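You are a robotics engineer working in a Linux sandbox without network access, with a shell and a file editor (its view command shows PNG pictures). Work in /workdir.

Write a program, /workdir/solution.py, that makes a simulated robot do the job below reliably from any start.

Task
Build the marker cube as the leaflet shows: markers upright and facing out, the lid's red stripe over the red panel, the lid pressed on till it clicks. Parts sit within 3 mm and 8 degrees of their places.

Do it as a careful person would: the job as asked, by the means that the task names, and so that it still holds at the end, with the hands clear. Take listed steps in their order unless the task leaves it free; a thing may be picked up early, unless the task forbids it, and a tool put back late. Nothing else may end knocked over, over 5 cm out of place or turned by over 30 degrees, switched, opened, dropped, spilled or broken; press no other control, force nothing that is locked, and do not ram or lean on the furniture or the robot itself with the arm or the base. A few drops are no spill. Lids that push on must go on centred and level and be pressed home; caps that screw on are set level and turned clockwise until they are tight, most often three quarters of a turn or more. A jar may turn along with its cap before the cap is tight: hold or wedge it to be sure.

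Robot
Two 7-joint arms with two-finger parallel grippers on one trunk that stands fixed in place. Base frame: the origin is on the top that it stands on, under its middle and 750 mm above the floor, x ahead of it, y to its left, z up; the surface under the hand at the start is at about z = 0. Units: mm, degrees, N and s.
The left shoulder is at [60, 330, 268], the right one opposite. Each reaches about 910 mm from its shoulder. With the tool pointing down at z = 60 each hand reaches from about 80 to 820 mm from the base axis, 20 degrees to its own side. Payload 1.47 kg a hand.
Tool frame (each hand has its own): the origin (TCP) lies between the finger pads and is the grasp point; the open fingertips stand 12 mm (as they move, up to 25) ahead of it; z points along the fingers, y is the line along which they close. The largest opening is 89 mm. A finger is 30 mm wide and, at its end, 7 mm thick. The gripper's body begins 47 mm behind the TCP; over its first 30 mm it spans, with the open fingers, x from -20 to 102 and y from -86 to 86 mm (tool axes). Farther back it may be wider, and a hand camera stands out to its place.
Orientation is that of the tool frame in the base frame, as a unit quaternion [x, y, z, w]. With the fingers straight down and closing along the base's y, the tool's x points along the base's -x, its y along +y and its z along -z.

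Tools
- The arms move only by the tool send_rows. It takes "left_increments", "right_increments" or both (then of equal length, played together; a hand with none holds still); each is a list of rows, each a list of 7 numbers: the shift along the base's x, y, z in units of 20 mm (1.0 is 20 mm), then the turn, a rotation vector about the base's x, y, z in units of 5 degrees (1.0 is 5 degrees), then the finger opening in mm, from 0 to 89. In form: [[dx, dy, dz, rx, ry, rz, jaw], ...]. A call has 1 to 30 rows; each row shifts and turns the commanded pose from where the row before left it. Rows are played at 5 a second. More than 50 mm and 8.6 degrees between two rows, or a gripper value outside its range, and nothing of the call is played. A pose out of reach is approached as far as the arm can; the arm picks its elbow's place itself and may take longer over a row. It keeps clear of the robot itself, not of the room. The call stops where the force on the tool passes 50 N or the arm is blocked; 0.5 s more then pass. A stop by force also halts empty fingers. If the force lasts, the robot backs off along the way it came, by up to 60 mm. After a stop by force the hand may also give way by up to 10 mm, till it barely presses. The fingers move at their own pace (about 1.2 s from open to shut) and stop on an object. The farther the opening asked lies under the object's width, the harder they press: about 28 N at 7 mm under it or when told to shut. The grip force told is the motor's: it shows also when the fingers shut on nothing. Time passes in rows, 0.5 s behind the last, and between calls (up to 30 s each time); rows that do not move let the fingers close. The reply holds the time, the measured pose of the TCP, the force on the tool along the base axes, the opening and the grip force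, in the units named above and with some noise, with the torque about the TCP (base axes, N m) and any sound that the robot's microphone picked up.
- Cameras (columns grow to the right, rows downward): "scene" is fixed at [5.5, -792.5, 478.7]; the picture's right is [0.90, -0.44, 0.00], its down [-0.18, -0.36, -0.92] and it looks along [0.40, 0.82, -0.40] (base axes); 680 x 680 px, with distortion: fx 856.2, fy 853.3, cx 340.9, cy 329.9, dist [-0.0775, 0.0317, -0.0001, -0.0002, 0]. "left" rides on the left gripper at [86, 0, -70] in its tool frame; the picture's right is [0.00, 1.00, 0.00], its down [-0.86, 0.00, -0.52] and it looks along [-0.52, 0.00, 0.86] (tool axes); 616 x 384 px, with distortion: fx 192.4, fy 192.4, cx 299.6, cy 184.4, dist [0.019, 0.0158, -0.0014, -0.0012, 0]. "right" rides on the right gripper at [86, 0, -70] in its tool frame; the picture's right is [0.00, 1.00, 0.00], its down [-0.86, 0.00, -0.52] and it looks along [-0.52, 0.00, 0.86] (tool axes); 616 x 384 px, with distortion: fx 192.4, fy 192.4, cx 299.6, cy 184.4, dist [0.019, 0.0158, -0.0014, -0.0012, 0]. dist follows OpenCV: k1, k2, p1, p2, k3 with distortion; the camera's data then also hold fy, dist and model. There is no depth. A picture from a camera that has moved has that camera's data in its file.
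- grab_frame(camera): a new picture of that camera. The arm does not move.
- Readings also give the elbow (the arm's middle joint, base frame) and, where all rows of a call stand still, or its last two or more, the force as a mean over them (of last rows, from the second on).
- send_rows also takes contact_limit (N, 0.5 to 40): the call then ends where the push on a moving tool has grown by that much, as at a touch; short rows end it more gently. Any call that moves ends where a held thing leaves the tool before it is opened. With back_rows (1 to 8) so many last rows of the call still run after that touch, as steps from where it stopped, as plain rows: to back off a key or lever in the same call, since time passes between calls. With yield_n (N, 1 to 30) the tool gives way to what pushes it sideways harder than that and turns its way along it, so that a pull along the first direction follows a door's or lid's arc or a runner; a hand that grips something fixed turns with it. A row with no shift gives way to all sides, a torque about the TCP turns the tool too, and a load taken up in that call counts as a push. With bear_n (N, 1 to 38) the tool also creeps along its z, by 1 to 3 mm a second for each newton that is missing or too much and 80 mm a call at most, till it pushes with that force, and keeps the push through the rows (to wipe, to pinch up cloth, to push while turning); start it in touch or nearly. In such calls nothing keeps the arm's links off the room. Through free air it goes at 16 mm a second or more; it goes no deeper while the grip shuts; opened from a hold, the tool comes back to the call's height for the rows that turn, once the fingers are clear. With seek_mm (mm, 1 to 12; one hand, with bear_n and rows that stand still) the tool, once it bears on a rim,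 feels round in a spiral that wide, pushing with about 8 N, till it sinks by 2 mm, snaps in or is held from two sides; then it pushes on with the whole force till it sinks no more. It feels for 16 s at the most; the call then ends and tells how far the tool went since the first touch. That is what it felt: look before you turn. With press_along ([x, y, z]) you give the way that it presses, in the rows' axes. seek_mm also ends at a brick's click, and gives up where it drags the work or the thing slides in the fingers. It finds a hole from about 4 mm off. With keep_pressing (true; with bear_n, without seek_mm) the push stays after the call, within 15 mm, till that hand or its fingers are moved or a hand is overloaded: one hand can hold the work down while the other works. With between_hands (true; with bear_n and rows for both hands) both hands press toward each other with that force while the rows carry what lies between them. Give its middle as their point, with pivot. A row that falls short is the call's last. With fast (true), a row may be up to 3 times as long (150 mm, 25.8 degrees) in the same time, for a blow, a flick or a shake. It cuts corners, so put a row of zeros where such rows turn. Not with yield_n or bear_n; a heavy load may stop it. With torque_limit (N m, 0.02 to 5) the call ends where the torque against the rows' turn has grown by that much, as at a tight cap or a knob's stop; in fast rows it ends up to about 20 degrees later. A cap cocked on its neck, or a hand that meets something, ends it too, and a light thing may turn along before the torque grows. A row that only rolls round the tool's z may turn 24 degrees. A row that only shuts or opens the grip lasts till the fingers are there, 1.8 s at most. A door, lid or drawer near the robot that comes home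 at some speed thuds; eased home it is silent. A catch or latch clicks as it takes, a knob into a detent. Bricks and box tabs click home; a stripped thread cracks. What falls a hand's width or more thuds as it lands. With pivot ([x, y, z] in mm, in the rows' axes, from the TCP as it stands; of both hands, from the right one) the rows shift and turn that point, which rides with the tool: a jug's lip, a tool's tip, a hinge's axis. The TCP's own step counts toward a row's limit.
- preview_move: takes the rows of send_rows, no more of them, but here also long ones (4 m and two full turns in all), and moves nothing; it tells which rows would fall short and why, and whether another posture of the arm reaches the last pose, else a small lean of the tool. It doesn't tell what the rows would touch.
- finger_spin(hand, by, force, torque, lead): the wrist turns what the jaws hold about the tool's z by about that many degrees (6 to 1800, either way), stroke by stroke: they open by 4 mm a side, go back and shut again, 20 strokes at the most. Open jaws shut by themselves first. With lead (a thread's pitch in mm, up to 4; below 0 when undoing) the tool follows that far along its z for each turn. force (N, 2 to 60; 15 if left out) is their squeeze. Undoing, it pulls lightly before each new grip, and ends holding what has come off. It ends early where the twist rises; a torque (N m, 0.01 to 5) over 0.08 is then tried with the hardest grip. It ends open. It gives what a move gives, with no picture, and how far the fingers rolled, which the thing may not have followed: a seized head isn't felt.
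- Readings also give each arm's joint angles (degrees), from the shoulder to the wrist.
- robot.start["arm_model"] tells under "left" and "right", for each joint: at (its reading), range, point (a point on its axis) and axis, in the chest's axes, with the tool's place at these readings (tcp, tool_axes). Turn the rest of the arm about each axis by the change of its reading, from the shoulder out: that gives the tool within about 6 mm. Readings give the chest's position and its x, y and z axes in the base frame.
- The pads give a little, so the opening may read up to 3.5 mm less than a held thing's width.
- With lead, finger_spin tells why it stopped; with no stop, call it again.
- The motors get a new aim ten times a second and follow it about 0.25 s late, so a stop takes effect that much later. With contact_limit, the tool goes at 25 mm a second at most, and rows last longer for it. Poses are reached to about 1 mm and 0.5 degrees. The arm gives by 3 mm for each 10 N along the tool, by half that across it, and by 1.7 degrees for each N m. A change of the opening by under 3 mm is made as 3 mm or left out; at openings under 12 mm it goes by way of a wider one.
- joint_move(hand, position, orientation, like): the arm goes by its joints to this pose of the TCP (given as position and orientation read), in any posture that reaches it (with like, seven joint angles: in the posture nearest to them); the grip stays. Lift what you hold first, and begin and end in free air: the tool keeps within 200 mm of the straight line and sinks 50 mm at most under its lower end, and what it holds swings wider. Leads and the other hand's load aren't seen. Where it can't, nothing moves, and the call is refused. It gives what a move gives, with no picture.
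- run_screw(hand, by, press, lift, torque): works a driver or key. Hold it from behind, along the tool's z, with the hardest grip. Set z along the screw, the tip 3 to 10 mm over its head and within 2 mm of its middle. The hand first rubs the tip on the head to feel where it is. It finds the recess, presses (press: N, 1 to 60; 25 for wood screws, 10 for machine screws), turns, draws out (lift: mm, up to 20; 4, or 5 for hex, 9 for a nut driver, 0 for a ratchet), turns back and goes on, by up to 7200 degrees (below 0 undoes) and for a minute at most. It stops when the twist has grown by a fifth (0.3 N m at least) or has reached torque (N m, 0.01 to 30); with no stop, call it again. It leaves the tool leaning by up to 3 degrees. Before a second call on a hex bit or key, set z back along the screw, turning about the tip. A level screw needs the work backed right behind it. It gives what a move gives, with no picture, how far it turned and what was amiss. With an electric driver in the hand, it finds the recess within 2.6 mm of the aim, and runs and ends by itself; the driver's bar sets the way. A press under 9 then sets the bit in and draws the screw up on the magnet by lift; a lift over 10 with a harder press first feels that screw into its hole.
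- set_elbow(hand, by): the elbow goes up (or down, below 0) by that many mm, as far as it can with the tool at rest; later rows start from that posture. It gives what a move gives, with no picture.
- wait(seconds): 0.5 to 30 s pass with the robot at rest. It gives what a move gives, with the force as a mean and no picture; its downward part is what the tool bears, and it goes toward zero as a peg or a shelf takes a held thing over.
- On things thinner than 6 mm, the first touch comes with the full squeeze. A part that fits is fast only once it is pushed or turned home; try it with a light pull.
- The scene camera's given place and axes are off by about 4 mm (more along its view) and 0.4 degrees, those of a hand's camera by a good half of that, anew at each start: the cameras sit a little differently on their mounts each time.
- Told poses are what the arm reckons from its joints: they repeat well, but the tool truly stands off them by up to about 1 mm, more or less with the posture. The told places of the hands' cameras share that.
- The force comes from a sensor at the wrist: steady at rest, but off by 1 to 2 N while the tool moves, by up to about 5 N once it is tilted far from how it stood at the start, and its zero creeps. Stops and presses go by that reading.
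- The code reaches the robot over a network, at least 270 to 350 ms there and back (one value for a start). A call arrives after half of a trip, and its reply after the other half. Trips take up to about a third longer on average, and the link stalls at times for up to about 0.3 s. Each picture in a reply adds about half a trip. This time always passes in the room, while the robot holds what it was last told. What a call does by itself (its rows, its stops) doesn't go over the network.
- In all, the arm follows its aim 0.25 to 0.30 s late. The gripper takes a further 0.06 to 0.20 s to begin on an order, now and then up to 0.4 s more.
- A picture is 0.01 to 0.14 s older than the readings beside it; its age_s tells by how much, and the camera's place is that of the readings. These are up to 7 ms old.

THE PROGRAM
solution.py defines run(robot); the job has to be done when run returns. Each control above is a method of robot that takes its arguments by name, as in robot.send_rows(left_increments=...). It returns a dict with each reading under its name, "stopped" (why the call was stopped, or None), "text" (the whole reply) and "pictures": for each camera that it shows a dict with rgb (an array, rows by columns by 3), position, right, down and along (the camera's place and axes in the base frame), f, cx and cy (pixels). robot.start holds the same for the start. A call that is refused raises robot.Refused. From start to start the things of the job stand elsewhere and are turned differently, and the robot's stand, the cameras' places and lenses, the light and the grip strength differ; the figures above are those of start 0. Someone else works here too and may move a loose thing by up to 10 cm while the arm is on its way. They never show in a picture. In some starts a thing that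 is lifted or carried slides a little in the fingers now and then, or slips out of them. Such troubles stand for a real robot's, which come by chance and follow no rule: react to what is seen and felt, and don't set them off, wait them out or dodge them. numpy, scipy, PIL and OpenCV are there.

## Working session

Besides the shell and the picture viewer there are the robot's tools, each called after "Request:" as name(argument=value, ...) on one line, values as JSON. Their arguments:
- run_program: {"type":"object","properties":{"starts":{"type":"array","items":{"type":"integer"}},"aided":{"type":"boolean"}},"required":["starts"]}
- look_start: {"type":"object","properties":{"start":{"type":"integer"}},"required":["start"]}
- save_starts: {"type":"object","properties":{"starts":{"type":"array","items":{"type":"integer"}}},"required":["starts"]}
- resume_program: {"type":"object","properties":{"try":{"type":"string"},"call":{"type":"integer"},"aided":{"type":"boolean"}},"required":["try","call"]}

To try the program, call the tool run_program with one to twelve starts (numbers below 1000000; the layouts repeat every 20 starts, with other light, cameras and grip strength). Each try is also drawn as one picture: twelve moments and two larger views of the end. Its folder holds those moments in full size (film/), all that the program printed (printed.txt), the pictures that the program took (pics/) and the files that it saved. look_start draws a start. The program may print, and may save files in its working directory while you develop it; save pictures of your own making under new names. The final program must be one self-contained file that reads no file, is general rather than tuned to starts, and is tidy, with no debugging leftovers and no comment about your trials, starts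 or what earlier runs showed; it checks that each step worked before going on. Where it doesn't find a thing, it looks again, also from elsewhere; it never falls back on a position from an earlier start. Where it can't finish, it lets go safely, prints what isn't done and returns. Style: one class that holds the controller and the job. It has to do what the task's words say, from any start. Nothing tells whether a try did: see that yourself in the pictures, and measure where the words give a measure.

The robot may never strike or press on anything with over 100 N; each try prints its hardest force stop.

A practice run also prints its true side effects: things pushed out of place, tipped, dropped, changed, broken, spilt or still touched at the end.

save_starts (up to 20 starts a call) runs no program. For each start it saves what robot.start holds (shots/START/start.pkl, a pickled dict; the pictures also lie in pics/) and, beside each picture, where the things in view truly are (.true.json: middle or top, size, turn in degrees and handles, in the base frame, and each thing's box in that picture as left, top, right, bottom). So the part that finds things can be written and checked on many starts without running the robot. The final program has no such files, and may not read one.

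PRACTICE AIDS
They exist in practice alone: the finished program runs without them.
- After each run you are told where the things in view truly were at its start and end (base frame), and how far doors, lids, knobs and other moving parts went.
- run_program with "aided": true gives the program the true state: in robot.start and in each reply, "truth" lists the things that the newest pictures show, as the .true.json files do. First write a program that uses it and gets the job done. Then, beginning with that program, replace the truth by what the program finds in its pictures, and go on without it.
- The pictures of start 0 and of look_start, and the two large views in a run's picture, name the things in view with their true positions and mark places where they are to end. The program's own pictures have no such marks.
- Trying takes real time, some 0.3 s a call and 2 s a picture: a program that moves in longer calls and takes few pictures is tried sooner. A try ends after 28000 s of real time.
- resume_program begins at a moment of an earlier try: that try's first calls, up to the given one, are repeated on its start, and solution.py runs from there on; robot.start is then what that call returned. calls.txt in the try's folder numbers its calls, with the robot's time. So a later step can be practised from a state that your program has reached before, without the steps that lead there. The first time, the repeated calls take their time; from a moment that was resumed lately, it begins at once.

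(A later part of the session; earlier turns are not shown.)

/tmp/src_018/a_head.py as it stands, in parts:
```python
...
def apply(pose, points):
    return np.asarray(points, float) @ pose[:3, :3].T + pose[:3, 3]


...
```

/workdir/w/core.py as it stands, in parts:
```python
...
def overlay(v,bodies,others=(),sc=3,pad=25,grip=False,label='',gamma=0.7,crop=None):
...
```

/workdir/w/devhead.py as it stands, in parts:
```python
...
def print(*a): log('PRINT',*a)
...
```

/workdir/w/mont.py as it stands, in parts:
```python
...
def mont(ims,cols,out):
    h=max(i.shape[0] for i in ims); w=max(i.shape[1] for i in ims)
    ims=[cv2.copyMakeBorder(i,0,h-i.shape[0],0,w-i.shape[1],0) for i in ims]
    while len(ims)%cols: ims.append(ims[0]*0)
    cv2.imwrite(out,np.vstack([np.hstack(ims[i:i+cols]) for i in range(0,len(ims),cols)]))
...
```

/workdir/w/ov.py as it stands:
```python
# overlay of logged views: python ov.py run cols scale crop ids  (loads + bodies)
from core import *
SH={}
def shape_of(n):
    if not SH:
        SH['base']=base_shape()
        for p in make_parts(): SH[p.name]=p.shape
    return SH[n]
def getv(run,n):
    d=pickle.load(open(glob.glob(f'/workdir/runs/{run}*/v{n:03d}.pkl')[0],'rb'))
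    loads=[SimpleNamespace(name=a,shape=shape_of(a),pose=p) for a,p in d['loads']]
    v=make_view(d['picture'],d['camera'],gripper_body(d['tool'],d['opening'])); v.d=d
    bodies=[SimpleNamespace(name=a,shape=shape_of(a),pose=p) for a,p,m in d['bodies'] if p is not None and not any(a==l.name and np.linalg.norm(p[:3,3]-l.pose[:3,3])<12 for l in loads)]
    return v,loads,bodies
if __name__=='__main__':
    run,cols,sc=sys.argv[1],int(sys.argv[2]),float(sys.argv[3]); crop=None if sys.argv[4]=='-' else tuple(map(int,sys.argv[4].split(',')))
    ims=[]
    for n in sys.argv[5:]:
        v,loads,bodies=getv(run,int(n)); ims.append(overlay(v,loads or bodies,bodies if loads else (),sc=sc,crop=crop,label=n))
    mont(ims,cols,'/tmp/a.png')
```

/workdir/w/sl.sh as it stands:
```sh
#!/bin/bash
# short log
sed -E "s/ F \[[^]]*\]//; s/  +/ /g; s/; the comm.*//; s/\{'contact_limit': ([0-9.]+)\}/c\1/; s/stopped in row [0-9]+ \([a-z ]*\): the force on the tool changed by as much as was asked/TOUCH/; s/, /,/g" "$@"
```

Request:
run_program(starts=[240,241,242,245,246,247,250,251], aided=true)

```text
start 240: the program ran to its end; ended at 2318 s after 1197 calls; force stops 2, the hardest at 50 N; side effects: none; picture: runs/019_start240/film.png
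truly, at the start (base frame, mm): cube base middle [295.0, 31.0, 51.0], turned 144.0 degrees; brass weight middle [371.0, 292.0, 28.0], turned -125.0 degrees; brass weight middle [340.0, 448.0, 11.0], turned 172.0 degrees; steel weight middle [157.0, 207.0, 28.0], turned -179.0 degrees; corner post middle [329.0, 386.0, 48.0], turned -98.0 degrees; corner post middle [321.0, 330.0, 48.0], turned -98.0 degrees; corner post middle [313.0, 275.0, 48.0], turned -98.0 degrees; corner post middle [305.0, 220.0, 48.0], turned -98.0 degrees; red marker panel middle [320.0, -308.0, 45.0], turned -90.0 degrees; blue marker panel middle [210.0, -308.0, 45.0], turned -90.0 degrees; green marker panel middle [375.0, -308.0, 45.0], turned -90.0 degrees; yellow marker panel middle [265.0, -308.0, 45.0], turned -90.0 degrees; cube lid middle [258.0, -161.0, 19.0], turned -1.0 degrees; kitting board middle [290.0, -240.0, 11.0], turned -90.0 degrees; leaflet middle [525.0, 50.0, 133.0], turned -90.0 degrees; violet test lamp middle [436.0, -486.0, 42.0], turned 142.0 degrees
truly, at the end (base frame, mm): cube base middle [295.0, 31.0, 51.0], turned 144.0 degrees; brass weight middle [320.0, 35.0, 34.0], turned -52.0 degrees; brass weight middle [289.0, 229.0, 19.0], turned 68.0 degrees; steel weight middle [278.0, 490.0, 11.0], turned -110.0 degrees; corner post middle [230.0, 21.0, 54.0], turned 146.0 degrees; corner post middle [284.0, 96.0, 54.0], turned 48.0 degrees; corner post middle [305.0, -34.0, 54.0], turned -125.0 degrees; corner post middle [359.0, 41.0, 54.0], turned -123.0 degrees; red marker panel middle [291.0, 23.0, 42.0], turned 147.0 degrees; blue marker panel middle [257.0, 60.0, 56.0], turned -126.0 degrees; green marker panel middle [268.0, -6.0, 56.0], turned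 -37.0 degrees; yellow marker panel middle [332.0, 3.0, 56.0], turned 54.0 degrees; cube lid middle [258.0, -161.0, 19.0], turned -1.0 degrees; test lamp switch middle [417.0, -511.0, 30.0], turned to 7.0 degrees (shut -7.0, open 7.0); tracker power switch middle [445.0, -650.0, 51.0], turned to -7.0 degrees (shut -7.0, open 7.0); violet test lamp middle [436.0, -486.0, 42.0], turned 142.0 degrees
truly, parts that move: test lamp switch turns from -7 (shut) to 7 (open) degrees: 7 at the start, 7 to 7 on the way, 7 at the end; tracker power switch turns from -7 (shut) to 7 (open) degrees: -7 at the start, -7 to -7 on the way, -7 at the end; table scale tare button slides from 0 (shut) to 2 (open) mm: -0 at the start, -0 to -0 on the way, -0 at the end; mailer box lid turns from 0 (shut) to 125 (open) degrees: -0 at the start, -0 to -0 on the way, -0 at the end

start 241: the program ran to its end; ended at 814 s after 450 calls; force stops 0; side effects: none; picture: runs/019_start241/film.png
truly, at the start (base frame, mm): cube base middle [283.0, -71.0, 51.0], turned 93.0 degrees; brass weight middle [354.0, 236.0, 28.0], turned -71.0 degrees; brass weight middle [319.0, 295.0, 28.0], turned -126.0 degrees; steel weight middle [226.0, 175.0, 28.0], turned -67.0 degrees; corner post middle [400.0, 374.0, 48.0], turned -90.0 degrees; corner post middle [400.0, 318.0, 48.0], turned -90.0 degrees; corner post middle [400.0, 262.0, 48.0], turned -90.0 degrees; corner post middle [400.0, 206.0, 48.0], turned -90.0 degrees; red marker panel middle [370.0, -358.0, 45.0], turned -90.0 degrees; blue marker panel middle [260.0, -358.0, 45.0], turned -90.0 degrees; green marker panel middle [425.0, -358.0, 45.0], turned -90.0 degrees; yellow marker panel middle [315.0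, -358.0, 45.0], turned -90.0 degrees; cube lid middle [308.0, -215.0, 19.0], turned -19.0 degrees; leaflet middle [575.0, 0.0, 133.0], turned -90.0 degrees; kitting board middle [340.0, 290.0, 10.0], turned -90.0 degrees; kitting board middle [340.0, -290.0, 11.0], turned -90.0 degrees
truly, at the end (base frame, mm): cube base middle [283.0, -71.0, 51.0], turned 93.0 degrees; brass weight middle [303.0, -88.0, 34.0], turned -148.0 degrees; brass weight middle [266.0, -90.0, 34.0], turned 107.0 degrees; steel weight middle [265.0, -55.0, 34.0], turned -10.0 degrees; corner post middle [235.0, -28.0, 54.0], turned -176.0 degrees; corner post middle [240.0, -120.0, 54.0], turned -87.0 degrees; corner post middle [332.0, -114.0, 54.0], turned -87.0 degrees; corner post middle [327.0, -22.0, 54.0], turned -83.0 degrees; green marker panel middle [238.0, -73.0, 56.0], turned -86.0 degrees; cube lid middle [283.0, -71.0, 105.0], turned 93.0 degrees; grey lead middle [126.0, -644.0, 11.0]; test lamp switch middle [467.0, -561.0, 30.0], turned to 7.0 degrees (shut -7.0, open 7.0); table scale middle [330.0, 725.0, 9.0], turned -90.0 degrees; violet test lamp middle [486.0, -536.0, 42.0], turned 142.0 degrees; grey plug middle [28.0, -620.0, 15.0], turned -90.0 degrees; yellow lead middle [125.0, -738.0, 11.0]
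truly, parts that move: test lamp switch turns from -7 (shut) to 7 (open) degrees: 7 at the start, 7 to 7 on the way, 7 at the end; table scale tare button slides from 0 (shut) to 2 (open) mm: -0 at the start, -0 to -0 on the way, -0 at the end

start 242: the program ran to its end; ended at 1031 s after 576 calls; force stops 1, the hardest at 60 N; side effects: none; picture: runs/019_start242/film.png
truly, at the start (base frame, mm): cube base middle [364.0, -50.0, 51.0], turned 86.0 degrees; brass weight middle [437.0, 236.0, 28.0], turned 65.0 degrees; brass weight middle [327.0, 284.0, 28.0], turned -31.0 degrees; steel weight middle [207.0, 122.0, 28.0], turned -75.0 degrees; corner post middle [376.0, 311.0, 48.0], turned -87.0 degrees; corner post middle [379.0, 255.0, 48.0], turned -87.0 degrees; corner post middle [381.0, 199.0, 48.0], turned -87.0 degrees; corner post middle [384.0, 143.0, 48.0], turned -87.0 degrees; red marker panel middle [370.0, -408.0, 45.0], turned -90.0 degrees; blue marker panel middle [260.0, -408.0, 45.0], turned -90.0 degrees; green marker panel middle [425.0, -408.0, 45.0], turned -90.0 degrees; yellow marker panel middle [315.0, -408.0, 45.0], turned -90.0 degrees; cube lid middle [333.0, -223.0, 19.0], turned 83.0 degrees; leaflet middle [575.0, -50.0, 133.0], turned -90.0 degrees; kitting board middle [340.0, -340.0, 11.0], turned -90.0 degrees; kitting board middle [320.0, 224.0, 10.0], turned -87.0 degrees
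truly, at the end (base frame, mm): cube base middle [360.0, -52.0, 51.0], turned 88.0 degrees; corner post middle [316.0, -4.0, 54.0], turned -88.0 degrees; corner post middle [408.0, -8.0, 54.0], turned -93.0 degrees; corner post middle [312.0, -96.0, 54.0], turned -91.0 degrees; corner post middle [404.0, -100.0, 54.0], turned -92.0 degrees; red marker panel middle [406.0, -54.0, 56.0], turned 88.0 degrees; blue marker panel middle [362.0, -5.0, 56.0], turned 177.0 degrees; green marker panel middle [315.0, -49.0, 56.0], turned -93.0 degrees; yellow marker panel middle [358.0, -97.0, 56.0], turned -2.0 degrees; cube lid middle [360.0, -52.0, 105.0], turned 88.0 degrees; table scale tare button middle [244.0, 620.0, 19.0], slid to -0.0 (shut 0.0, open 2.0); table scale middle [330.0, 675.0, 9.0], turned -90.0 degrees; test lamp switch middle [467.0, -611.0, 30.0], turned to 7.0 degrees (shut -7.0, open 7.0); grey lead middle [126.0, -694.0, 11.0]; kitting board middle [340.0, -340.0, 11.0], turned -90.0 degrees; violet test lamp middle [486.0, -586.0, 42.0], turned 142.0 degrees
truly, parts that move: table scale tare button slides from 0 (shut) to 2 (open) mm: -0 at the start, -0 to -0 on the way, -0 at the end; test lamp switch turns from -7 (shut) to 7 (open) degrees: 7 at the start, 7 to 7 on the way, 7 at the end

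start 245: the program ran to its end; ended at 799 s after 467 calls; force stops 0; side effects: none; picture: runs/019_start245/film.png
truly, at the start (base frame, mm): cube base middle [344.0, 57.0, 51.0], turned -55.0 degrees; brass weight middle [336.0, 234.0, 28.0], turned 142.0 degrees; brass weight middle [341.0, 431.0, 28.0], turned -99.0 degrees; steel weight middle [172.0, 239.0, 20.0], turned 103.0 degrees; corner post middle [400.0, 424.0, 48.0], turned -90.0 degrees; corner post middle [400.0, 368.0, 48.0], turned -90.0 degrees; corner post middle [400.0, 312.0, 48.0], turned -90.0 degrees; corner post middle [400.0, 256.0, 48.0], turned -90.0 degrees; red marker panel middle [371.0, -316.0, 45.0], turned -88.0 degrees; blue marker panel middle [262.0, -320.0, 45.0], turned -88.0 degrees; green marker panel middle [426.0, -314.0, 45.0], turned -88.0 degrees; yellow marker panel middle [316.0, -318.0, 45.0], turned -88.0 degrees; cube lid middle [392.0, -114.0, 17.0], turned 96.0 degrees; small white box middle [531.0, 451.0, 34.0], turned -90.0 degrees; kitting board middle [340.0, 340.0, 10.0], turned -90.0 degrees; kitting board middle [339.0, -249.0, 11.0], turned -88.0 degrees
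truly, at the end (base frame, mm): cube base middle [344.0, 57.0, 51.0], turned -55.0 degrees; corner post middle [409.0, 46.0, 54.0], turned -145.0 degrees; corner post middle [280.0, 68.0, 54.0], turned -144.0 degrees; corner post middle [356.0, 121.0, 54.0], turned -54.0 degrees; corner post middle [334.0, -7.0, 54.0], turned -145.0 degrees; red marker panel middle [307.0, 30.0, 56.0], turned -55.0 degrees; green marker panel middle [382.0, 84.0, 56.0], turned 125.0 degrees; yellow marker panel middle [318.0, 95.0, 56.0], turned -145.0 degrees; cube lid middle [344.0, 57.0, 105.0], turned -55.0 degrees; grey lead middle [126.0, -594.0, 11.0]; table scale tare button middle [244.0, 720.0, 19.0], slid to -0.0 (shut 0.0, open 2.0); test lamp switch middle [467.0, -511.0, 30.0], turned to 7.0 degrees (shut -7.0, open 7.0); yellow lead middle [125.0, -688.0, 11.0]; kitting board middle [342.0, 342.0, 10.0], turned -91.0 degrees; grey plug middle [28.0, -570.0, 15.0], turned -90.0 degrees; tracker power switch middle [495.0, -650.0, 51.0], turned to -7.0 degrees (shut -7.0, open 7.0)
truly, parts that move: table scale tare button slides from 0 (shut) to 2 (open) mm: -0 at the start, -0 to -0 on the way, -0 at the end; test lamp switch turns from -7 (shut) to 7 (open) degrees: 7 at the start, 7 to 7 on the way, 7 at the end; tracker power switch turns from -7 (shut) to 7 (open) degrees: -7 at the start, -7 to -7 on the way, -7 at the end

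start 246: the program ran to its end; ended at 1551 s after 840 calls; force stops 0; side effects: none; picture: runs/019_start246/film.png
truly, at the start (base frame, mm): cube base middle [318.0, 156.0, 51.0], turned 124.0 degrees; brass weight middle [254.0, 310.0, 28.0], turned 68.0 degrees; steel weight middle [162.0, 296.0, 28.0], turned -102.0 degrees; corner post middle [345.0, 480.0, 48.0], turned -93.0 degrees; corner post middle [342.0, 424.0, 48.0], turned -93.0 degrees; corner post middle [339.0, 368.0, 48.0], turned -93.0 degrees; corner post middle [336.0, 312.0, 48.0], turned -93.0 degrees; red marker panel middle [320.0, -258.0, 45.0], turned -90.0 degrees; blue marker panel middle [210.0, -258.0, 45.0], turned -90.0 degrees; green marker panel middle [375.0, -258.0, 45.0], turned -90.0 degrees; yellow marker panel middle [265.0, -258.0, 45.0], turned -90.0 degrees; cube lid middle [317.0, -74.0, 19.0], turned -40.0 degrees; leaflet middle [525.0, 100.0, 133.0], turned -90.0 degrees; small white box middle [481.0, 501.0, 34.0], turned -90.0 degrees; mailer box lid middle [740.0, 3.0, 75.0], turned to -0.0 degrees (shut 0.0, open 125.0); kitting board middle [281.0, 399.0, 10.0], turned -93.0 degrees
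truly, at the end (base frame, mm): cube base middle [318.0, 156.0, 51.0], turned 124.0 degrees; steel weight middle [292.0, 161.0, 34.0], turned -138.0 degrees; corner post middle [254.0, 169.0, 54.0], turned -142.0 degrees; corner post middle [305.0, 92.0, 54.0], turned -52.0 degrees; corner post middle [382.0, 143.0, 54.0], turned -59.0 degrees; corner post middle [330.0, 220.0, 54.0], turned -60.0 degrees; red marker panel middle [320.0, 144.0, 59.0], turned 125.0 degrees; blue marker panel middle [220.0, 203.0, 37.0], turned -97.0 degrees; green marker panel middle [280.0, 130.0, 56.0], turned -56.0 degrees; yellow marker panel middle [343.0, 117.0, 56.0], turned 34.0 degrees; cube lid middle [194.0, 14.0, 11.0], turned 60.0 degrees; tracker power switch middle [445.0, -600.0, 51.0], turned to -7.0 degrees (shut -7.0, open 7.0); test lamp switch middle [417.0, -461.0, 30.0], turned to 7.0 degrees (shut -7.0, open 7.0); kitting board middle [281.0, 399.0, 10.0], turned -93.0 degrees; log key middle [445.0, -650.0, 48.0], slid to -0.0 (shut 0.0, open 5.0); grey lead middle [76.0, -544.0, 11.0]
truly, parts that move: mailer box lid turns from 0 (shut) to 125 (open) degrees: -0 at the start, -0 to -0 on the way, -0 at the end; test lamp switch turns from -7 (shut) to 7 (open) degrees: 7 at the start, 7 to 7 on the way, 7 at the end; tracker power switch turns from -7 (shut) to 7 (open) degrees: -7 at the start, -7 to -7 on the way, -7 at the end; table scale tare button slides from 0 (shut) to 2 (open) mm: -0 at the start, -0 to -0 on the way, -0 at the end; log key slides from 0 (shut) to 5 (open) mm: -0 at the start, -0 to -0 on the way, -0 at the end

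start 247: the program ran to its end; ended at 708 s after 401 calls; force stops 0; side effects: none; picture: runs/019_start247/film.png
truly, at the start (base frame, mm): cube base middle [313.0, 78.0, 51.0], turned -20.0 degrees; brass weight middle [377.0, 296.0, 28.0], turned 15.0 degrees; brass weight middle [251.0, 252.0, 28.0], turned -12.0 degrees; steel weight middle [197.0, 239.0, 28.0], turned -151.0 degrees; corner post middle [349.0, 403.0, 48.0], turned -99.0 degrees; corner post middle [339.0, 348.0, 48.0], turned -99.0 degrees; corner post middle [330.0, 293.0, 48.0], turned -99.0 degrees; corner post middle [321.0, 237.0, 48.0], turned -99.0 degrees; red marker panel middle [320.0, -308.0, 45.0], turned -90.0 degrees; blue marker panel middle [210.0, -308.0, 45.0], turned -90.0 degrees; green marker panel middle [375.0, -308.0, 45.0], turned -90.0 degrees; yellow marker panel middle [265.0, -308.0, 45.0], turned -90.0 degrees; cube lid middle [295.0, -156.0, 19.0], turned -134.0 degrees; leaflet middle [525.0, 50.0, 133.0], turned -90.0 degrees; kitting board middle [276.0, 330.0, 10.0], turned -99.0 degrees; small white box middle [481.0, 451.0, 34.0], turned -90.0 degrees
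truly, at the end (base frame, mm): cube base middle [313.0, 78.0, 51.0], turned -20.0 degrees; brass weight middle [303.0, 101.0, 34.0], turned -98.0 degrees; brass weight middle [291.0, 67.0, 34.0], turned -119.0 degrees; steel weight middle [337.0, 88.0, 34.0], turned -145.0 degrees; corner post middle [373.0, 105.0, 54.0], turned 156.0 degrees; corner post middle [255.0, 50.0, 54.0], turned -111.0 degrees; corner post middle [286.0, 137.0, 54.0], turned -109.0 degrees; corner post middle [340.0, 18.0, 54.0], turned -110.0 degrees; red marker panel middle [297.0, 34.0, 56.0], turned -20.0 degrees; yellow marker panel middle [271.0, 94.0, 56.0], turned -110.0 degrees; cube lid middle [313.0, 78.0, 105.0], turned -20.0 degrees; test lamp switch middle [417.0, -511.0, 30.0], turned to 7.0 degrees (shut -7.0, open 7.0); tracker power switch middle [445.0, -650.0, 51.0], turned to -7.0 degrees (shut -7.0, open 7.0); violet test lamp middle [436.0, -486.0, 42.0], turned 142.0 degrees; grey lead middle [76.0, -594.0, 11.0]; log key middle [445.0, -700.0, 48.0], slid to -0.0 (shut 0.0, open 5.0)
truly, parts that move: mailer box lid turns from 0 (shut) to 125 (open) degrees: -0 at the start, -0 to -0 on the way, -0 at the end; test lamp switch turns from -7 (shut) to 7 (open) degrees: 7 at the start, 7 to 7 on the way, 7 at the end; tracker power switch turns from -7 (shut) to 7 (open) degrees: -7 at the start, -7 to -7 on the way, -7 at the end; table scale tare button slides from 0 (shut) to 2 (open) mm: -0 at the start, -0 to -0 on the way, -0 at the end; log key slides from 0 (shut) to 5 (open) mm: -0 at the start, -0 to -0 on the way, -0 at the end

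start 250: the program ran to its end; ended at 1201 s after 610 calls; force stops 0; side effects: none; picture: runs/019_start250/film.png
truly, at the start (base frame, mm): cube base middle [363.0, 27.0, 51.0], turned -83.0 degrees; brass weight middle [437.0, 275.0, 28.0], turned 14.0 degrees; brass weight middle [343.0, 474.0, 20.0], turned 106.0 degrees; steel weight middle [265.0, 206.0, 20.0], turned 25.0 degrees; corner post middle [400.0, 424.0, 48.0], turned -90.0 degrees; corner post middle [400.0, 368.0, 48.0], turned -90.0 degrees; corner post middle [400.0, 312.0, 48.0], turned -90.0 degrees; corner post middle [400.0, 256.0, 48.0], turned -90.0 degrees; red marker panel middle [370.0, -308.0, 45.0], turned -90.0 degrees; blue marker panel middle [260.0, -308.0, 45.0], turned -90.0 degrees; green marker panel middle [425.0, -308.0, 45.0], turned -90.0 degrees; yellow marker panel middle [315.0, -308.0, 45.0], turned -90.0 degrees; cube lid middle [391.0, -118.0, 18.0], turned -177.0 degrees; leaflet middle [575.0, 50.0, 133.0], turned -90.0 degrees; kitting board middle [340.0, -240.0, 11.0], turned -90.0 degrees; kitting board middle [340.0, 340.0, 10.0], turned -90.0 degrees
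truly, at the end (base frame, mm): cube base middle [355.0, 24.0, 51.0], turned -86.0 degrees; corner post middle [306.0, 66.0, 54.0], turned -175.0 degrees; corner post middle [398.0, 73.0, 54.0], turned -85.0 degrees; corner post middle [313.0, -25.0, 54.0], turned -87.0 degrees; red marker panel middle [310.0, 21.0, 56.0], turned -86.0 degrees; yellow marker panel middle [352.0, 70.0, 56.0], turned -176.0 degrees; cube lid middle [355.0, 24.0, 105.0], turned -86.0 degrees; grey lead middle [126.0, -594.0, 11.0]; test lamp switch middle [467.0, -511.0, 30.0], turned to 7.0 degrees (shut -7.0, open 7.0); yellow lead middle [125.0, -688.0, 11.0]; grey plug middle [28.0, -570.0, 15.0], turned -90.0 degrees; kitting board middle [340.0, 340.0, 10.0], turned -90.0 degrees; tracker power switch middle [495.0, -650.0, 51.0], turned to -7.0 degrees (shut -7.0, open 7.0); violet test lamp middle [486.0, -486.0, 42.0], turned 142.0 degrees; grey plug middle [28.0, -618.0, 15.0], turned -90.0 degrees; yellow plug middle [28.0, -664.0, 15.0], turned -90.0 degrees
truly, parts that move: table scale tare button slides from 0 (shut) to 2 (open) mm: -0 at the start, -0 to -0 on the way, -0 at the end; test lamp switch turns from -7 (shut) to 7 (open) degrees: 7 at the start, 7 to 7 on the way, 7 at the end; tracker power switch turns from -7 (shut) to 7 (open) degrees: -7 at the start, -7 to -7 on the way, -7 at the end; mailer box lid turns from 0 (shut) to 125 (open) degrees: -0 at the start, -0 to -0 on the way, -0 at the end

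start 251: the program ran to its end; ended at 1547 s after 831 calls; force stops 0; side effects: none; picture: runs/019_start251/film.png
truly, at the start (base frame, mm): cube base middle [335.0, -38.0, 51.0], turned 92.0 degrees; brass weight middle [285.0, 412.0, 28.0], turned 127.0 degrees; brass weight middle [443.0, 299.0, 28.0], turned 18.0 degrees; steel weight middle [267.0, 287.0, 28.0], turned -108.0 degrees; corner post middle [392.0, 391.0, 48.0], turned -90.0 degrees; corner post middle [393.0, 335.0, 48.0], turned -90.0 degrees; corner post middle [393.0, 279.0, 48.0], turned -90.0 degrees; corner post middle [393.0, 223.0, 48.0], turned -90.0 degrees; red marker panel middle [370.0, -358.0, 45.0], turned -90.0 degrees; blue marker panel middle [260.0, -358.0, 45.0], turned -90.0 degrees; green marker panel middle [425.0, -358.0, 45.0], turned -90.0 degrees; yellow marker panel middle [315.0, -358.0, 45.0], turned -90.0 degrees; cube lid middle [311.0, -199.0, 19.0], turned 100.0 degrees; leaflet middle [575.0, 0.0, 133.0], turned -90.0 degrees; kitting board middle [340.0, -290.0, 11.0], turned -90.0 degrees; kitting board middle [333.0, 307.0, 10.0], turned -90.0 degrees
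truly, at the end (base frame, mm): cube base middle [337.0, -40.0, 51.0], turned 91.0 degrees; corner post middle [290.0, 6.0, 54.0], turned -177.0 degrees; corner post middle [384.0, -85.0, 54.0], turned -93.0 degrees; corner post middle [292.0, -86.0, 54.0], turned -88.0 degrees; corner post middle [382.0, 8.0, 54.0], turned -95.0 degrees; blue marker panel middle [336.0, 7.0, 56.0], turned -179.0 degrees; green marker panel middle [372.0, -357.0, 23.0], turned -90.0 degrees; yellow marker panel middle [337.0, -86.0, 56.0], turned -179.0 degrees; cube lid middle [337.0, -40.0, 105.0], turned 91.0 degrees; grey lead middle [126.0, -644.0, 11.0]; test lamp switch middle [467.0, -561.0, 30.0], turned to 7.0 degrees (shut -7.0, open 7.0); violet test lamp middle [486.0, -536.0, 42.0], turned 142.0 degrees; grey plug middle [28.0, -620.0, 15.0], turned -90.0 degrees; yellow lead middle [125.0, -738.0, 11.0]; kitting board middle [333.0, 307.0, 10.0], turned -90.0 degrees; tracker power switch middle [495.0, -700.0, 51.0], turned to -7.0 degrees (shut -7.0, open 7.0)
truly, parts that move: test lamp switch turns from -7 (shut) to 7 (open) degrees: 7 at the start, 7 to 7 on the way, 7 at the end; table scale tare button slides from 0 (shut) to 2 (open) mm: -0 at the start, -0 to -0 on the way, -0 at the end; mailer box lid turns from 0 (shut) to 125 (open) degrees: -0 at the start, -0 to -0 on the way, -0 at the end; tracker power switch turns from -7 (shut) to 7 (open) degrees: -7 at the start, -7 to -7 on the way, -7 at the end
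```

```bash
cd /workdir; python w/sum.py 019 | cut -c1-330
```

```text
019_start240 c1197 v260 
  DROP brass weight [296. 244. 172.] None c99 v22 brass weight SLIP >(286 266 18 y70 t90), 0.68
   c116 v26 brass weight the left arm was stopped
   c124 v27 brass weight it is not where it was >(282 253 18 y72 t90), 0.67
   c145 v31 brass weight the left arm was stopped
   c158 v33 brass weight the fingers met something on their way to it
   c169 v35 brass weight the fingers met something on their way to it
   c170 v35 GAVE UP the brass weight could not be put in
  DROP brass weight [320.  36. 172.] thud c194 v38 brass weight SLIP br(q0.74/0.14/0.0/0) >(413 -79 10 y-144 t90), 0.86 br
  DROP steel weight [261.  27. 173.] thud c276 v51 steel weight SLIP st(q0.78/0.11/0.45/22) >(218 -18 10 y-30 t90), 0.82
   c307 v57 steel weight it can't be made out in the other hand
   c323 v58 steel weight it can't be made out in the other hand
   c338 v59 steel weight it can't be made out in the other hand
   c354 v60 steel weight it can't be made out in the other hand
   c370 v61 steel weight it can't be made out in the other hand
   c373 v61 GAVE UP the steel weight could not be put in
   c386 v62 corner post it is not where it was >(295 211 11 y-13 t19), 0.94 co
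   c424 v71 corner post it is not where it was >(272 349 17 y26 t90), 0.76
   c448 v75 corner post the right arm was stopped
   c458 v77 corner post it is not where it was >(272 350 17 y26 t90), 0.7
   c476 v82 corner post it is not where it was >(271 348 17 y14 t90), 0.87
  DROP corner post [276. 246. 169.] thud c501 v87 corner post SLIP >(273 344 17 y10 t90), 0.88 co
   c560 v98 corner post it is not where it was >(330 242 17 y179 t90), 0.79 co#2
   c632 v109 corner post it is not where it was >(324 380 8 y-9 t0), 0.91 co
  DROP yellow panel [293. -47. 198.] thud c686 v119 yellow panel SLIP ye(q0.6/0.52/0.24/290) >(290 -65 -0 y39 t0), 0.89 ye gr bl
  DROP red panel [270. 107. 199.] None c789 v139 red panel SLIP re(q0.24/0.31/0.12/279) [spot red panel None] [spot red panel None]
   c829 v150 red panel the red panel is nowhere to be seen [spot base None] [spot base None]
   c866 v161 red panel the base is nowhere to be seen [spot base None] [spot base None]
   c902 v172 red panel the base is nowhere to be seen [spot base None] [spot base None]
   c938 v183 red panel the base is nowhere to be seen [spot base None] [spot base None]
   c976 v194 red panel the base is nowhere to be seen
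   c976 v194 GAVE UP the red panel could not be put in [spot base None] [spot base None]
   c1012 v205 lid the base is nowhere to be seen [spot base None] [spot base None]
   c1050 v216 lid the base is nowhere to be seen [spot base None] [spot base None]
   c1085 v227 lid the base is nowhere to be seen [spot base None] [spot base None]
   c1121 v238 lid the base is nowhere to be seen [spot base None] [spot base None]
   c1157 v249 lid the base is nowhere to be seen [spot base None] [spot base None]
   c1194 v260 lid the base is nowhere to be seen
   c1194 v260 GAVE UP the lid could not be put in => The marker cube is built.
019_start241 c450 v92  br
   c112 v27 brass weight it is not where it was >(270 308 7 y-6 t0), 0.95 br
  DROP steel weight [255.  37. 180.] thud c163 v37 steel weight SLIP >(216 191 18 y18 t90), 0.88 st co co co co ye gr bl re li => The marker cube is built.
019_start242 c576 v113 
   c98 v24 brass weight SLIP br
  DROP brass weight [326. 284.  80.] None c130 v29 brass weight SLIP >(326 284 7 y-3 t0), 0.94 br st co co co
  DROP corner post [375. 311. 205.] None c275 v59 corner post SLIP >(393 342 17 y138 t95), 0.89
   c299 v64 corner post SLIP >(276 227 17 y35 t90), 0.86 co ye gr bl
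  DROP red panel [ 406. -118.  199.] None c448 v91 red panel SLIP re(q0.56/0.28/0.15/280) >(374 -117 3 y-167 t82), 0.9
   c465 v95 red panel the right arm was stopped
   c484 v97 red panel SLIP re(q0.66/0.22/0.04/122) >(387 -108 1 y177 t82), 0.87 re lis => The marker cube is built.
019_start245 c467 v89  br
  DROP brass weight [340. 432. 179.] None c122 v27 brass weight SLIP >(354 442 18 y124 t90), 0.85 br st co co co co ye gr bl re li => The marker cube is built.
019_start246 c840 v185  br
   c109 v27 brass weight it is not where it was >(305 331 7 y-0 t0), 0.79 br st co co co#2 co ye gr
  DROP blue panel [227. -44. 201.] thud c327 v72 blue panel SLIP >(243 -17 1 y-17 t90), 0.9
   c351 v77 blue panel the fingers met something on their way to it
   c360 v79 blue panel the fingers met something on their way to it
   c369 v81 blue panel the fingers met something on their way to it
   c378 v83 blue panel the fingers met something on their way to it
   c439 v89 blue panel it does not go in
   c440 v89 GAVE UP the blue panel could not be put in
   c448 v89 red panel SLIP
  DROP red panel [355. 181. 191.] None c480 v93 red panel it does not go in
   c484 v93 red panel SLIP re#7(q0.44/0.39/0.24/244) >(321 122 14 y-147 t2), 0.52 >(343 136 20 y-149 t4), 0.38
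   c541 v106 red panel the fingers met something on their way to it
   c544 v107 red panel it is not where it was re(q0.46/0.32/0.1/143) [spot red panel None] [spot red panel None]
   c581 v118 red panel the red panel is nowhere to be seen
   c581 v118 GAVE UP the red panel could not be put in
   c599 v121 lid the base is not where it was [spot base None] [spot base None]
   c637 v132 lid the base is nowhere to be seen [spot base None]
   c666 v140 lid SLIP >(318 158 0 y123 t0), 0.43 >(318 157 0 y123 t0), 0.48 >(261 384 8 y54 t0), 0.81
   c729 v158 lid the base is not where it was [spot base None]
   c763 v167 lid SLIP >(318 157 0 y124 t0), 0.49 >(318 157 0 y123 t0), 0.48 >(291 342 15 y61 t5), 0.8
   c829 v185 lid the base is not where it was
   c831 v185 GAVE UP the lid could not be put in => The marker cube is built.
019_start247 c401 v85 
   c93 v22 brass weight it is not where it was >(283 300 7 y-4 t0), 0.85 br br st co co(q0.84/0.5/0.94/140) co co ye gr
  DROP blue panel [ 209. -302.   99.] None bl re lis => The marker cube is built.
019_start250 c610 v136  br br st
  DROP corner post [352. 248. 205.] thud c172 v37 corner post SLIP >(306 382 16 y58 t90), 0.84 co#2 co co co ye gr bl#2 re
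  DROP lid [331. -26. 167.] None c420 v84 lid SLIP >(353 -91 5 y-82 t4), 0.81 lis(q0.27/0.63/0.37/259)
   c468 v92 lid it is not seen in its seat [spot base None] [spot base None]
   c503 v103 lid the base is nowhere to be seen [spot base None] [spot base None]
   c537 v114 lid the base is nowhere to be seen [spot base None] [spot base None]
   c573 v125 lid the base is nowhere to be seen [spot base None] [spot base None]
   c607 v136 lid the base is nowhere to be seen
   c607 v136 GAVE UP the lid could not be put in => The marker cube is built.
019_start251 c831 v178 
  DROP brass weight [351.  10. 179.] thud c96 v22 brass weight SLIP br(q0.75/0.21/0.38/16) >(352 14 19 y-1 t0), 0.87 br
   c148 v32 brass weight SLIP >(280 404 7 y-2 t0), 0.9
  DROP brass weight [281. 404.  80.] None c171 v37 brass weight SLIP >(281 404 7 y-3 t0), 0.9 br
  DROP steel weight [313.  43. 179.] thud c221 v47 steel weight SLIP st(q0.8/0.15/0.65/17) >(425 171 11 y-100 t90), 0.75 st co co co
   c395 v76 corner post SLIP >(332 209 7 y40 t0), 0.96 co
  DROP yellow panel [ 275. -111.  198.] thud c450 v86 yellow panel SLIP >(152 -71 -0 y-41 t0), 0.95
   c466 v89 yellow panel the left arm was stopped ye
  DROP green panel [ 380. -273.  198.] thud c505 v96 green panel SLIP >(412 -357 -3 y-93 t22), 0.57 [spot green panel None]
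   c541 v107 green panel the green panel is nowhere to be seen >(412 -357 -1 y-93 t25), 0.61 [spot green panel None]
   c574 v118 green panel the green panel is nowhere to be seen >(413 -356 -0 y-92 t27), 0.66
   c589 v123 green panel it is not where it was [spot green panel None] [spot green panel None]
   c626 v134 green panel the green panel is nowhere to be seen [spot green panel None] [spot green panel None]
   c660 v145 green panel the green panel is nowhere to be seen
   c660 v145 GAVE UP the green panel could not be put in bl
   c689 v151 red panel it is not where it was [spot red panel None] >(359 -357 8 y-90 t0), 0.4
   c741 v164 red panel the fingers did not close on it properly re#3
   c779 v170 lid it is not where it was >(299 -200 7 y100 t0), 0.86 li => The marker cube is built.
```

```bash
cd /workdir; awk '/view 23/{f=1} f{print} /view 36/{exit}' runs/019_start240/log.txt | grep -v 'elbow' | bash w/sl.sh | sed 's/ J \[[^]]*\]//' | awk '/^ mv/{if($0~/stopped|TOUCH/)print;next}{print}' | cut -c1-170; cd w; python ov.py 019_start240 3 1.5 100,40,516,384 25 26 27 32 33 35
```

```text
 view 23 left
 view 24 left
 view 25 left
spot brass weight ('(286.13 266.08 18.19 y70.3 t90.0)',0.68)
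plans [(21.3,'l',-200,'s0'),(21.6,'r',-20,'s0'),(21.8,'r',-200,'s0'),(38.4,'l',-200,'s-20')]
 view 26 left
sight brass weight (286.31 265.30 18.47 y70.9 t90.0) moved [ 0.2 -0.8 0.3 -0. -0. 0.6] q 0.86 0.89 84
plans [(20.8,'l',-199,'s0'),(38.7,'l',-199,'s-20'),(39.2,'l',-199,'s-35'),(39.4,'l',-19,'s0')]
 mv116 l t194 [305.1 258.7 102.2] y-199 e [ 7.4 -1.8 38.4 0.4 -1. -0.2] o 40.8 0.2 stopped in row 3 (left hand): the force on the tool passed its limit at 50 N (the readi
PRINT brass weight: the left arm was stopped
TROUBLE brass weight the left arm was stopped
==== brass weight
plans [(21.1,'r',-19,'s0'),(21.4,'r',-199,'s0'),(22.3,'l',-199,'s0'),(39.0,'r',-19,'s-20')]
 view 27 right
sight brass weight (287.33 259.41 18.57 y69.8 t90.0) moved [ 1. -5.9 0.1 -0. -0. -1. ] q 0.1 0.17 92
PRINT brass weight: it is not where it was
TROUBLE brass weight it is not where it was
==== brass weight
 view 28 left
 view 29 left
 view 30 left
spot brass weight ('(282.83 253.80 18.89 y72.3 t90.0)',0.67)
plans [(33.4,'l',-198,'s-35'),(33.6,'r',-18,'s-35'),(33.9,'r',-198,'s-35'),(34.8,'r',-18,'s0')]
 view 31 left
sight brass weight (282.42 254.40 18.66 y72.3 t90.0) moved [-0.4 0.6 -0.2 -0. -0. -0. ] q 0.87 0.96 26
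plans [(34.1,'l',-198,'s-35'),(36.0,'l',-198,'s0'),(40.2,'l',-198,'s-20'),(52.0,'l',-198,'s20')]
 mv145 l t244 [328.6 239.3 104.2] y-197 e [ 9.3 -2.3 37.9 -0.9 -0.6 0.3] o 35.5 0.2 stopped in row 3 (left hand): the force on the tool passed its limit at 50 N (the read
PRINT brass weight: the left arm was stopped
TROUBLE brass weight the left arm was stopped
==== brass weight
plans [(34.2,'r',-18,'s-35'),(34.5,'r',-198,'s-35'),(34.8,'r',-18,'s0'),(35.0,'r',-198,'s0')]
 view 32 right
sight brass weight (283.32 253.33 18.51 y70.5 t90.0) moved [ 0.9 -1.1 -0.2 -0. -0. -1.8] q 0.88 0.92 91
plans [(32.1,'r',-20,'s-35'),(32.3,'r',-200,'s-35'),(33.0,'r',-20,'s0'),(33.3,'r',-200,'s0')]
 view 33 right
sight brass weight (282.76 252.19 18.55 y70.3 t90.0) moved [-0.6 -1.1 0. 0. 0. -0.2] q 0.81 0.87 180
 mv158 r t266 [308.9 242.8 50.7] y-20 e [ 7.7 -3. 11.5 -0.2 0.1 -0.2] o 34.9 0.0 c6 TOUCH
PRINT brass weight: the fingers met something on their way to it
TROUBLE brass weight the fingers met something on their way to it
==== brass weight
plans [(31.1,'r',-200,'s-35'),(32.2,'l',-200,'s-35'),(32.4,'r',-20,'s-35'),(33.0,'r',-20,'s0')]
 view 34 right
sight brass weight (280.30 254.06 18.72 y69.7 t90.0) moved [-2.5 1.9 0.2 0. 0. -0.6] q 0.93 1.0 30
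plans [(33.3,'r',-200,'s-35'),(34.5,'r',-20,'s0'),(34.6,'r',-20,'s-35'),(34.8,'r',-200,'s0')]
 view 35 right
sight brass weight (280.78 253.97 19.65 y70.4 t90.0) moved [ 0.5 -0.1 0.9 -0. -0. 0.7] q 0.91 0.96 79
 mv169 r t284 [304.3 245.8 48.5] y-200 e [ 5.1 -1.8 8.3 0.2 -0.3 -0. ] o 33.2 0.2 c6 TOUCH
PRINT brass weight: the fingers met something on their way to it
TROUBLE brass weight the fingers met something on their way to it
TROUBLE GAVE UP the brass weight could not be put in
==== brass weight
plans [(0.8,'l',-208,0),(0.9,'l',-193,0),(0.9,'l',-178,0),(1.2,'l',-163,0)]
 view 36 left
```

View /tmp/a.png

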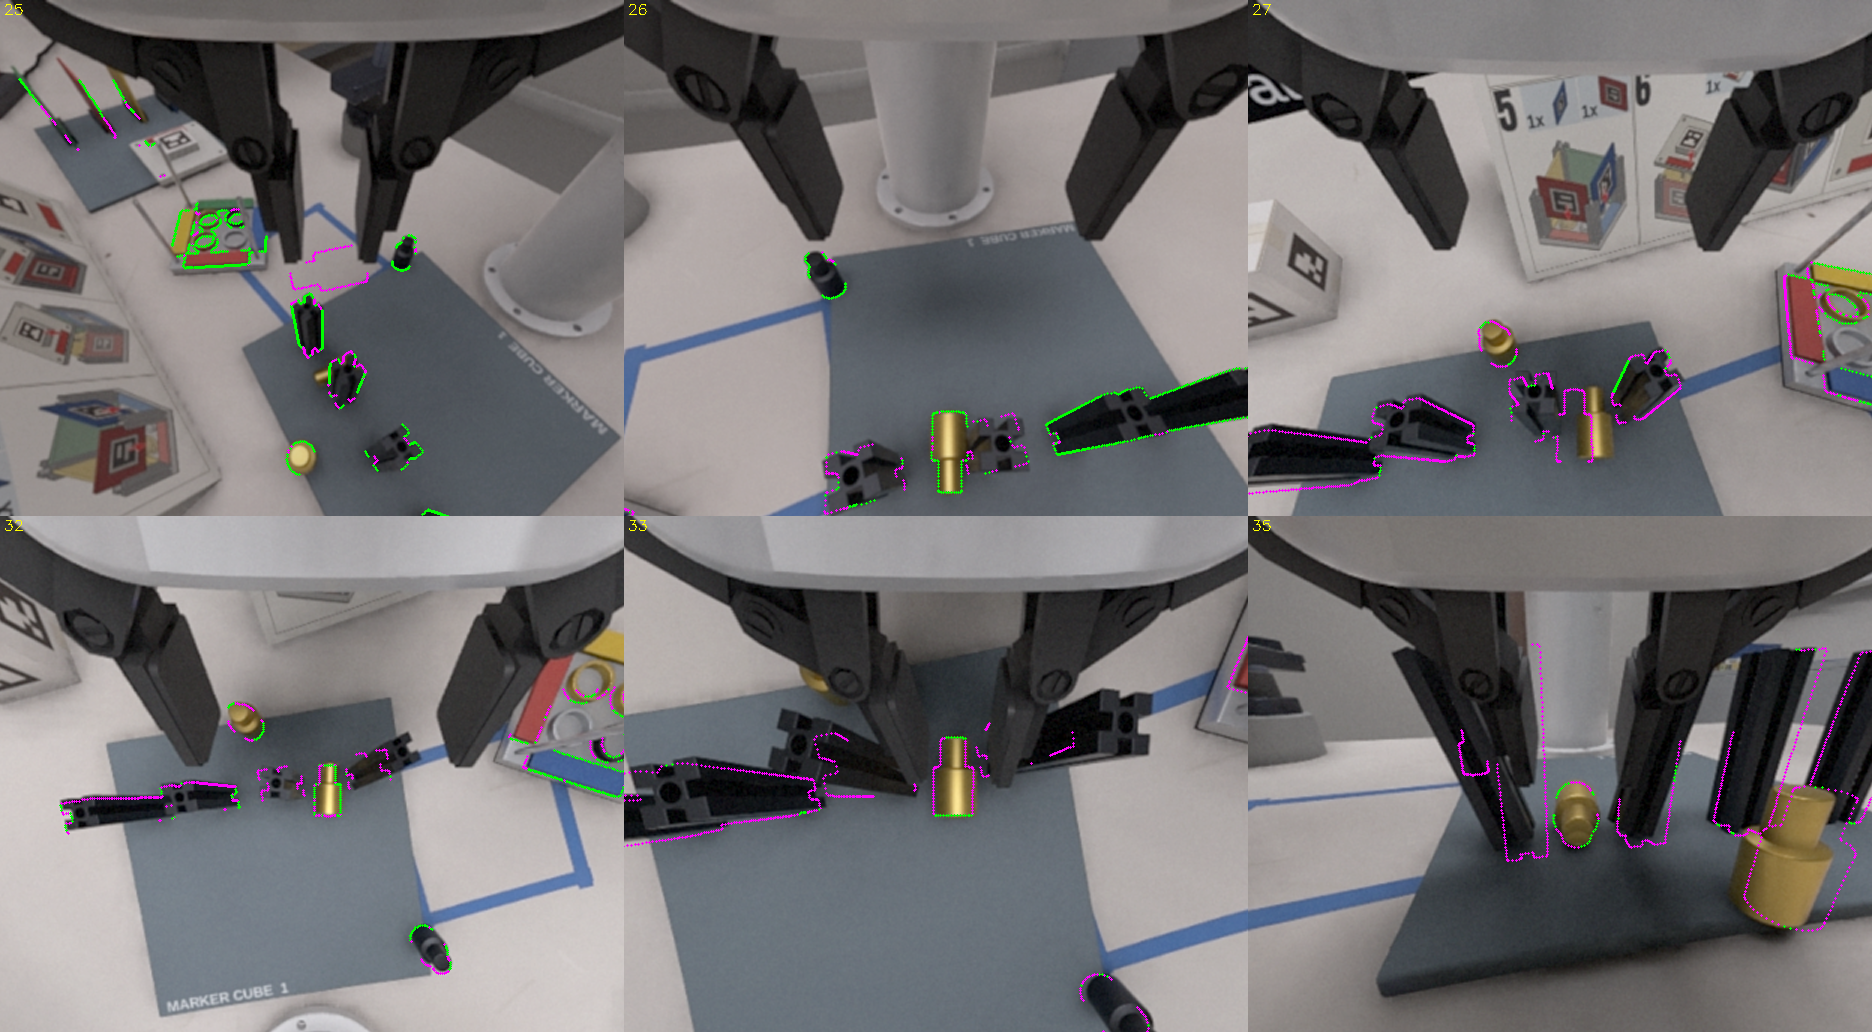

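```bash
cd /workdir; awk '/view 54/{f=1} f{print} /view 59/{exit}' runs/019_start240/log.txt | grep -v 'elbow' | bash w/sl.sh | sed 's/ J \[[^]]*\]//' | cut -c1-150; cd w; python - <<'E'
from ov import *
ims=[]
for n in (55,56,57,58):
    v,l,b=getv('019_start240',n); p=[x for x in v.d['bodies'] if x[0]=='steel weight'][0]
    print(n,[(t['centre'],t['yaw'],t['tilt']) for t in v.d['truth'] if 'steel' in t['name']],apply(p[1],[0,0,20]))
    ims.append(overlay(v,[SimpleNamespace(shape=shape_of(p[0]),pose=p[1])],sc=3,pad=60,label=str(n)))
mont(ims,4,'/tmp/a.png')
E
```

```text
 view 54 left
check steel weight whole 0.78 [-0.3 0.1 -0.5 0. -0. -0.1] part 0.11 0.45 22 [-0.64 -0.89 -8.63 0.64 -0.5 -0. ]
spot steel weight ('(218.74 -18.54 10.91 y-30.5 t90.0)',0.82)
plans [(3.0,'l',60,'s0'),(3.2,'r',-120,'s0'),(5.8,'l',-120,'s0'),(11.5,'l',-120,'s-20')]
 mv286 l t471 [264.8 28.7 190.7] y-219 e [-0.7 0.3 -0.3 0.1 -0. 0.2] o 88.7 0.1 
 mv287 l t474 [252.2 26.5 168.5] y86 e [ 0. -0.3 1. 0.2 0.1 -0.3] o 88.7 0.0 
 mv288 l t475 [245.1 26.4 155.4] y60 e [-0.4 0.4 -0.3 -0.1 0.2 0.2] o 88.7 0.1 
 mv289 l t476 [245.4 25.9 145.8] y60 e [-0.1 -0.1 0.1 -0.1 0.2 0.2] o 88.7 0.1 
 view 55 left
sight steel weight (218.90 -19.02 10.54 y-30.6 t90.0) moved [ 0.2 -0.5 -0.4 0. 0. -0.1] q 0.75 0.91 92
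plans [(3.0,'l',59,'s0'),(5.8,'l',-121,'s0'),(11.5,'l',-121,'s-20'),(13.6,'l',59,'s-20')]
 mv291 l t479 [212.5 -30.7 145.8] y59 e [-0.2 -0.3 0. 0.2 -0.1 -0.1] o 33.7 0.2 
 mv292 l t480 [213.7 -30.1 55.9] y59 e [ 1. 0.3 0.2 -0.1 0.1 -0.1] o 33.7 0.2 
 view 56 left
sight steel weight (219.03 -18.95 10.93 y-30.6 t90.0) moved [ 0.1 0.1 0.4 -0. 0. -0. ] q 0.87 0.96 189
 mv294 l t482 [212.5 -30.7 49.7] y59 e [-0.2 -0.3 -0.5 -0.1 0.1 -0. ] o 33.7 0.1 
 mv295 l t484 [212.5 -30.1 30. ] y59 e [-0.2 0.3 0.4 0.1 -0.4 -0. ] o 33.7 0.1 c6 
 mv296 l t485 [212.6 -30.2 30.2] y59 e [-0.1 0.2 0.6 -0.2 -0.4 -0. ] o 21.6 19.2 
 mv297 l t487 [212.6 -29.5 50.2] y59 e [0. 0.7 0. 0.1 0.1 0.1] o 21.6 19.0 
 mv298 l t489 [212.8 -30.4 158. ] y59 e [ 0.2 -0.9 0. 0. 0. 0. ] o 21.6 18.7 
 mv299 l t491 [269.7 124.7 181.5] y90 e [-0.1 0.9 -0.1 -0. 0.5 -0.2] o 21.6 18.9 
 mv300 l t493 [269.2 123.4 180.8] y-269 e [-0.6 -0.4 -0.8 0. -0.2 0.5] o 21.6 18.6 
 mv301 r t495 [ 257.2 -360.8 327.8] y-136 e [-0.5 0.1 -0.1 -0.3 0.1 0.1] o 88.7 0.0 
 mv302 r t497 [ 264.2 -192.8 315.2] y-147 e [ 0.1 0. -0.4 0.2 -0.2 -0.4] o 88.7 0.0 
 mv304 r t501 [271. -24.4 303.1] y-179 e [ 0.4 0.4 -0.1 -0.3 0.2 0.3] o 88.7 0.1 
 mv306 r t504 [271.2 -24.8 303.8] y-179 e [ 0.6 -0. 0.6 0. 0.2 0.2] o 88.7 0.0 
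 mv307 r t506 [219.3 32.4 243.6] y-179 e [-1. -0.5 -1.3 -0.2 0.3 0.1] o 88.7 0.0 
 view 57 right
sight steel weight (269.51 112.17 158.85 y0.4 t45.1) moved [-0.1 -7. -0.1 0. 0. -0.1] q 0.12 0.12 24
PRINT steel weight: it can't be made out in the other hand
TROUBLE steel weight it can't be made out in the other hand
 mv309 r t507 [220.8 -16.5 294.7] y-179 e [ 0.8 0.4 1.4 0.5 -0.3 -0.2] o 88.7 0.0 
 mv310 r t510 [220.6 -76.6 293.8] y-179 e [-0.2 -0.1 -0.9 -0.2 -0.2 -0. ] o 88.7 0.2 
==== steel weight
 mv311 r t512 [ 229.7 -228.1 309.3] y-152 e [-0.8 -0.4 0.1 -0.2 0.2 0.1] o 88.7 0.0 
 mv312 r t514 [ 241.1 -378.3 324.9] y-144 e [ 0.7 0.4 0.2 0.2 0. -0.3] o 88.7 0.1 
 mv313 r t516 [ 250.4 -530.2 340.4] y-120 e [ 0.1 -0.4 0.3 0.3 0. 0.4] o 88.7 0.2 
 mv315 l t520 [269.6 124. 181.6] y90 e [-0.2 0.2 0. 0.2 -0.2 -0.1] o 21.6 19.0 
 mv316 l t522 [269.9 124.1 182. ] y90 e [ 0.1 0.3 0.4 0. -0.1 -0.4] o 21.6 18.8 
 mv317 r t524 [ 256.5 -361.1 328.4] y-136 e [-0.2 0.1 -0.2 -0.2 -0.1 0.2] o 88.7 0.1 
 mv318 r t526 [ 263. -192.5 316. ] y-148 e [ 0.1 0.2 -0.5 0.1 -0.1 -0.2] o 88.7 0.0 
 mv320 r t530 [269.1 -23.4 304.9] y-181 e [-0.1 0.9 0.5 -0.5 0.2 -0.2] o 88.7 0.0 
 mv322 r t534 [269.4 -24.2 304. ] y-180 e [ 0.2 0.1 -0.4 -0.1 -0.1 0.3] o 88.7 0.0 
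 mv323 r t535 [219.6 34.8 246.1] y-181 e [-0.4 0.2 -0.2 -0.1 -0.1 -0.1] o 88.7 0.1 
 view 58 right
sight steel weight (265.37 114.63 159.52 y0.7 t44.6) moved [-4.6 -4.9 -0. -0. 0. 1. ] q 0.17 0.18 22
PRINT steel weight: it can't be made out in the other hand
TROUBLE steel weight it can't be made out in the other hand
 mv325 r t537 [218.9 -14.7 296. ] y-181 e [-0.4 -0.4 -0. 0. -0.1 -0.1] o 88.7 0.1 
 mv326 r t539 [220. -75.2 297.3] y-181 e [ 1.1 -0.5 1.3 0.3 0.1 0. ] o 88.7 0.0 
==== steel weight
 mv327 r t541 [ 229.1 -226.9 310.4] y-152 e [-1. -0.2 -1.1 0. 0.1 -0.1] o 88.7 0.1 
 mv328 r t543 [ 240.1 -378.4 326.1] y-144 e [-0.1 -0.1 0.3 -0.2 -0.1 -0. ] o 88.7 0.0 
 mv329 r t545 [ 250.8 -529.4 340.2] y-120 e [ 0.5 0.4 0.2 0. -0. -0.1] o 88.7 0.0 
 mv331 l t549 [270.4 123.9 181.4] y90 e [ 0.6 0.1 -0.2 0.2 -0.1 -0.2] o 21.6 19.1 
 mv332 l t551 [268.7 124.3 181.1] y90 e [-1.1 0.5 -0.5 -0.1 0. -0. ] o 21.6 18.8 
 mv333 r t554 [ 256.5 -360.5 327.7] y-137 e [-0.5 0.4 -0.6 0. -0.3 0. ] o 88.7 0.0 
 mv334 r t556 [ 263.4 -191.5 315.3] y-147 e [ 0.3 0.9 -0.7 -0.2 0.2 0.1] o 88.7 0.0 
 mv336 r t560 [268.7 -23.6 303.6] y-180 e [-0.5 0.3 -0. -0.3 0.2 0. ] o 88.7 0.1 
 mv337 r t562 [270. -23.9 303.5] y-180 e [ 0.8 -0. -0.1 0.3 0. -0.1] o 88.7 0.1 
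 mv338 r t563 [219.8 34.3 245.8] y-180 e [-0.4 0.4 0.2 -0.2 -0.3 -0.1] o 88.7 0.1 
 view 59 right
55 [([209.0, -37.0, 11.0], 150.0, 90)] [208.59 -35.78  10.91]
56 [([209.0, -37.0, 11.0], 150.0, 90)] [208.73 -36.24  10.54]
57 [([270.0, 104.0, 173.0], 172.0, 45)] [269.67 104.96 173.05]
58 [([270.0, 105.0, 173.0], 171.0, 45)] [269.95 105.5  173.8 ]
```

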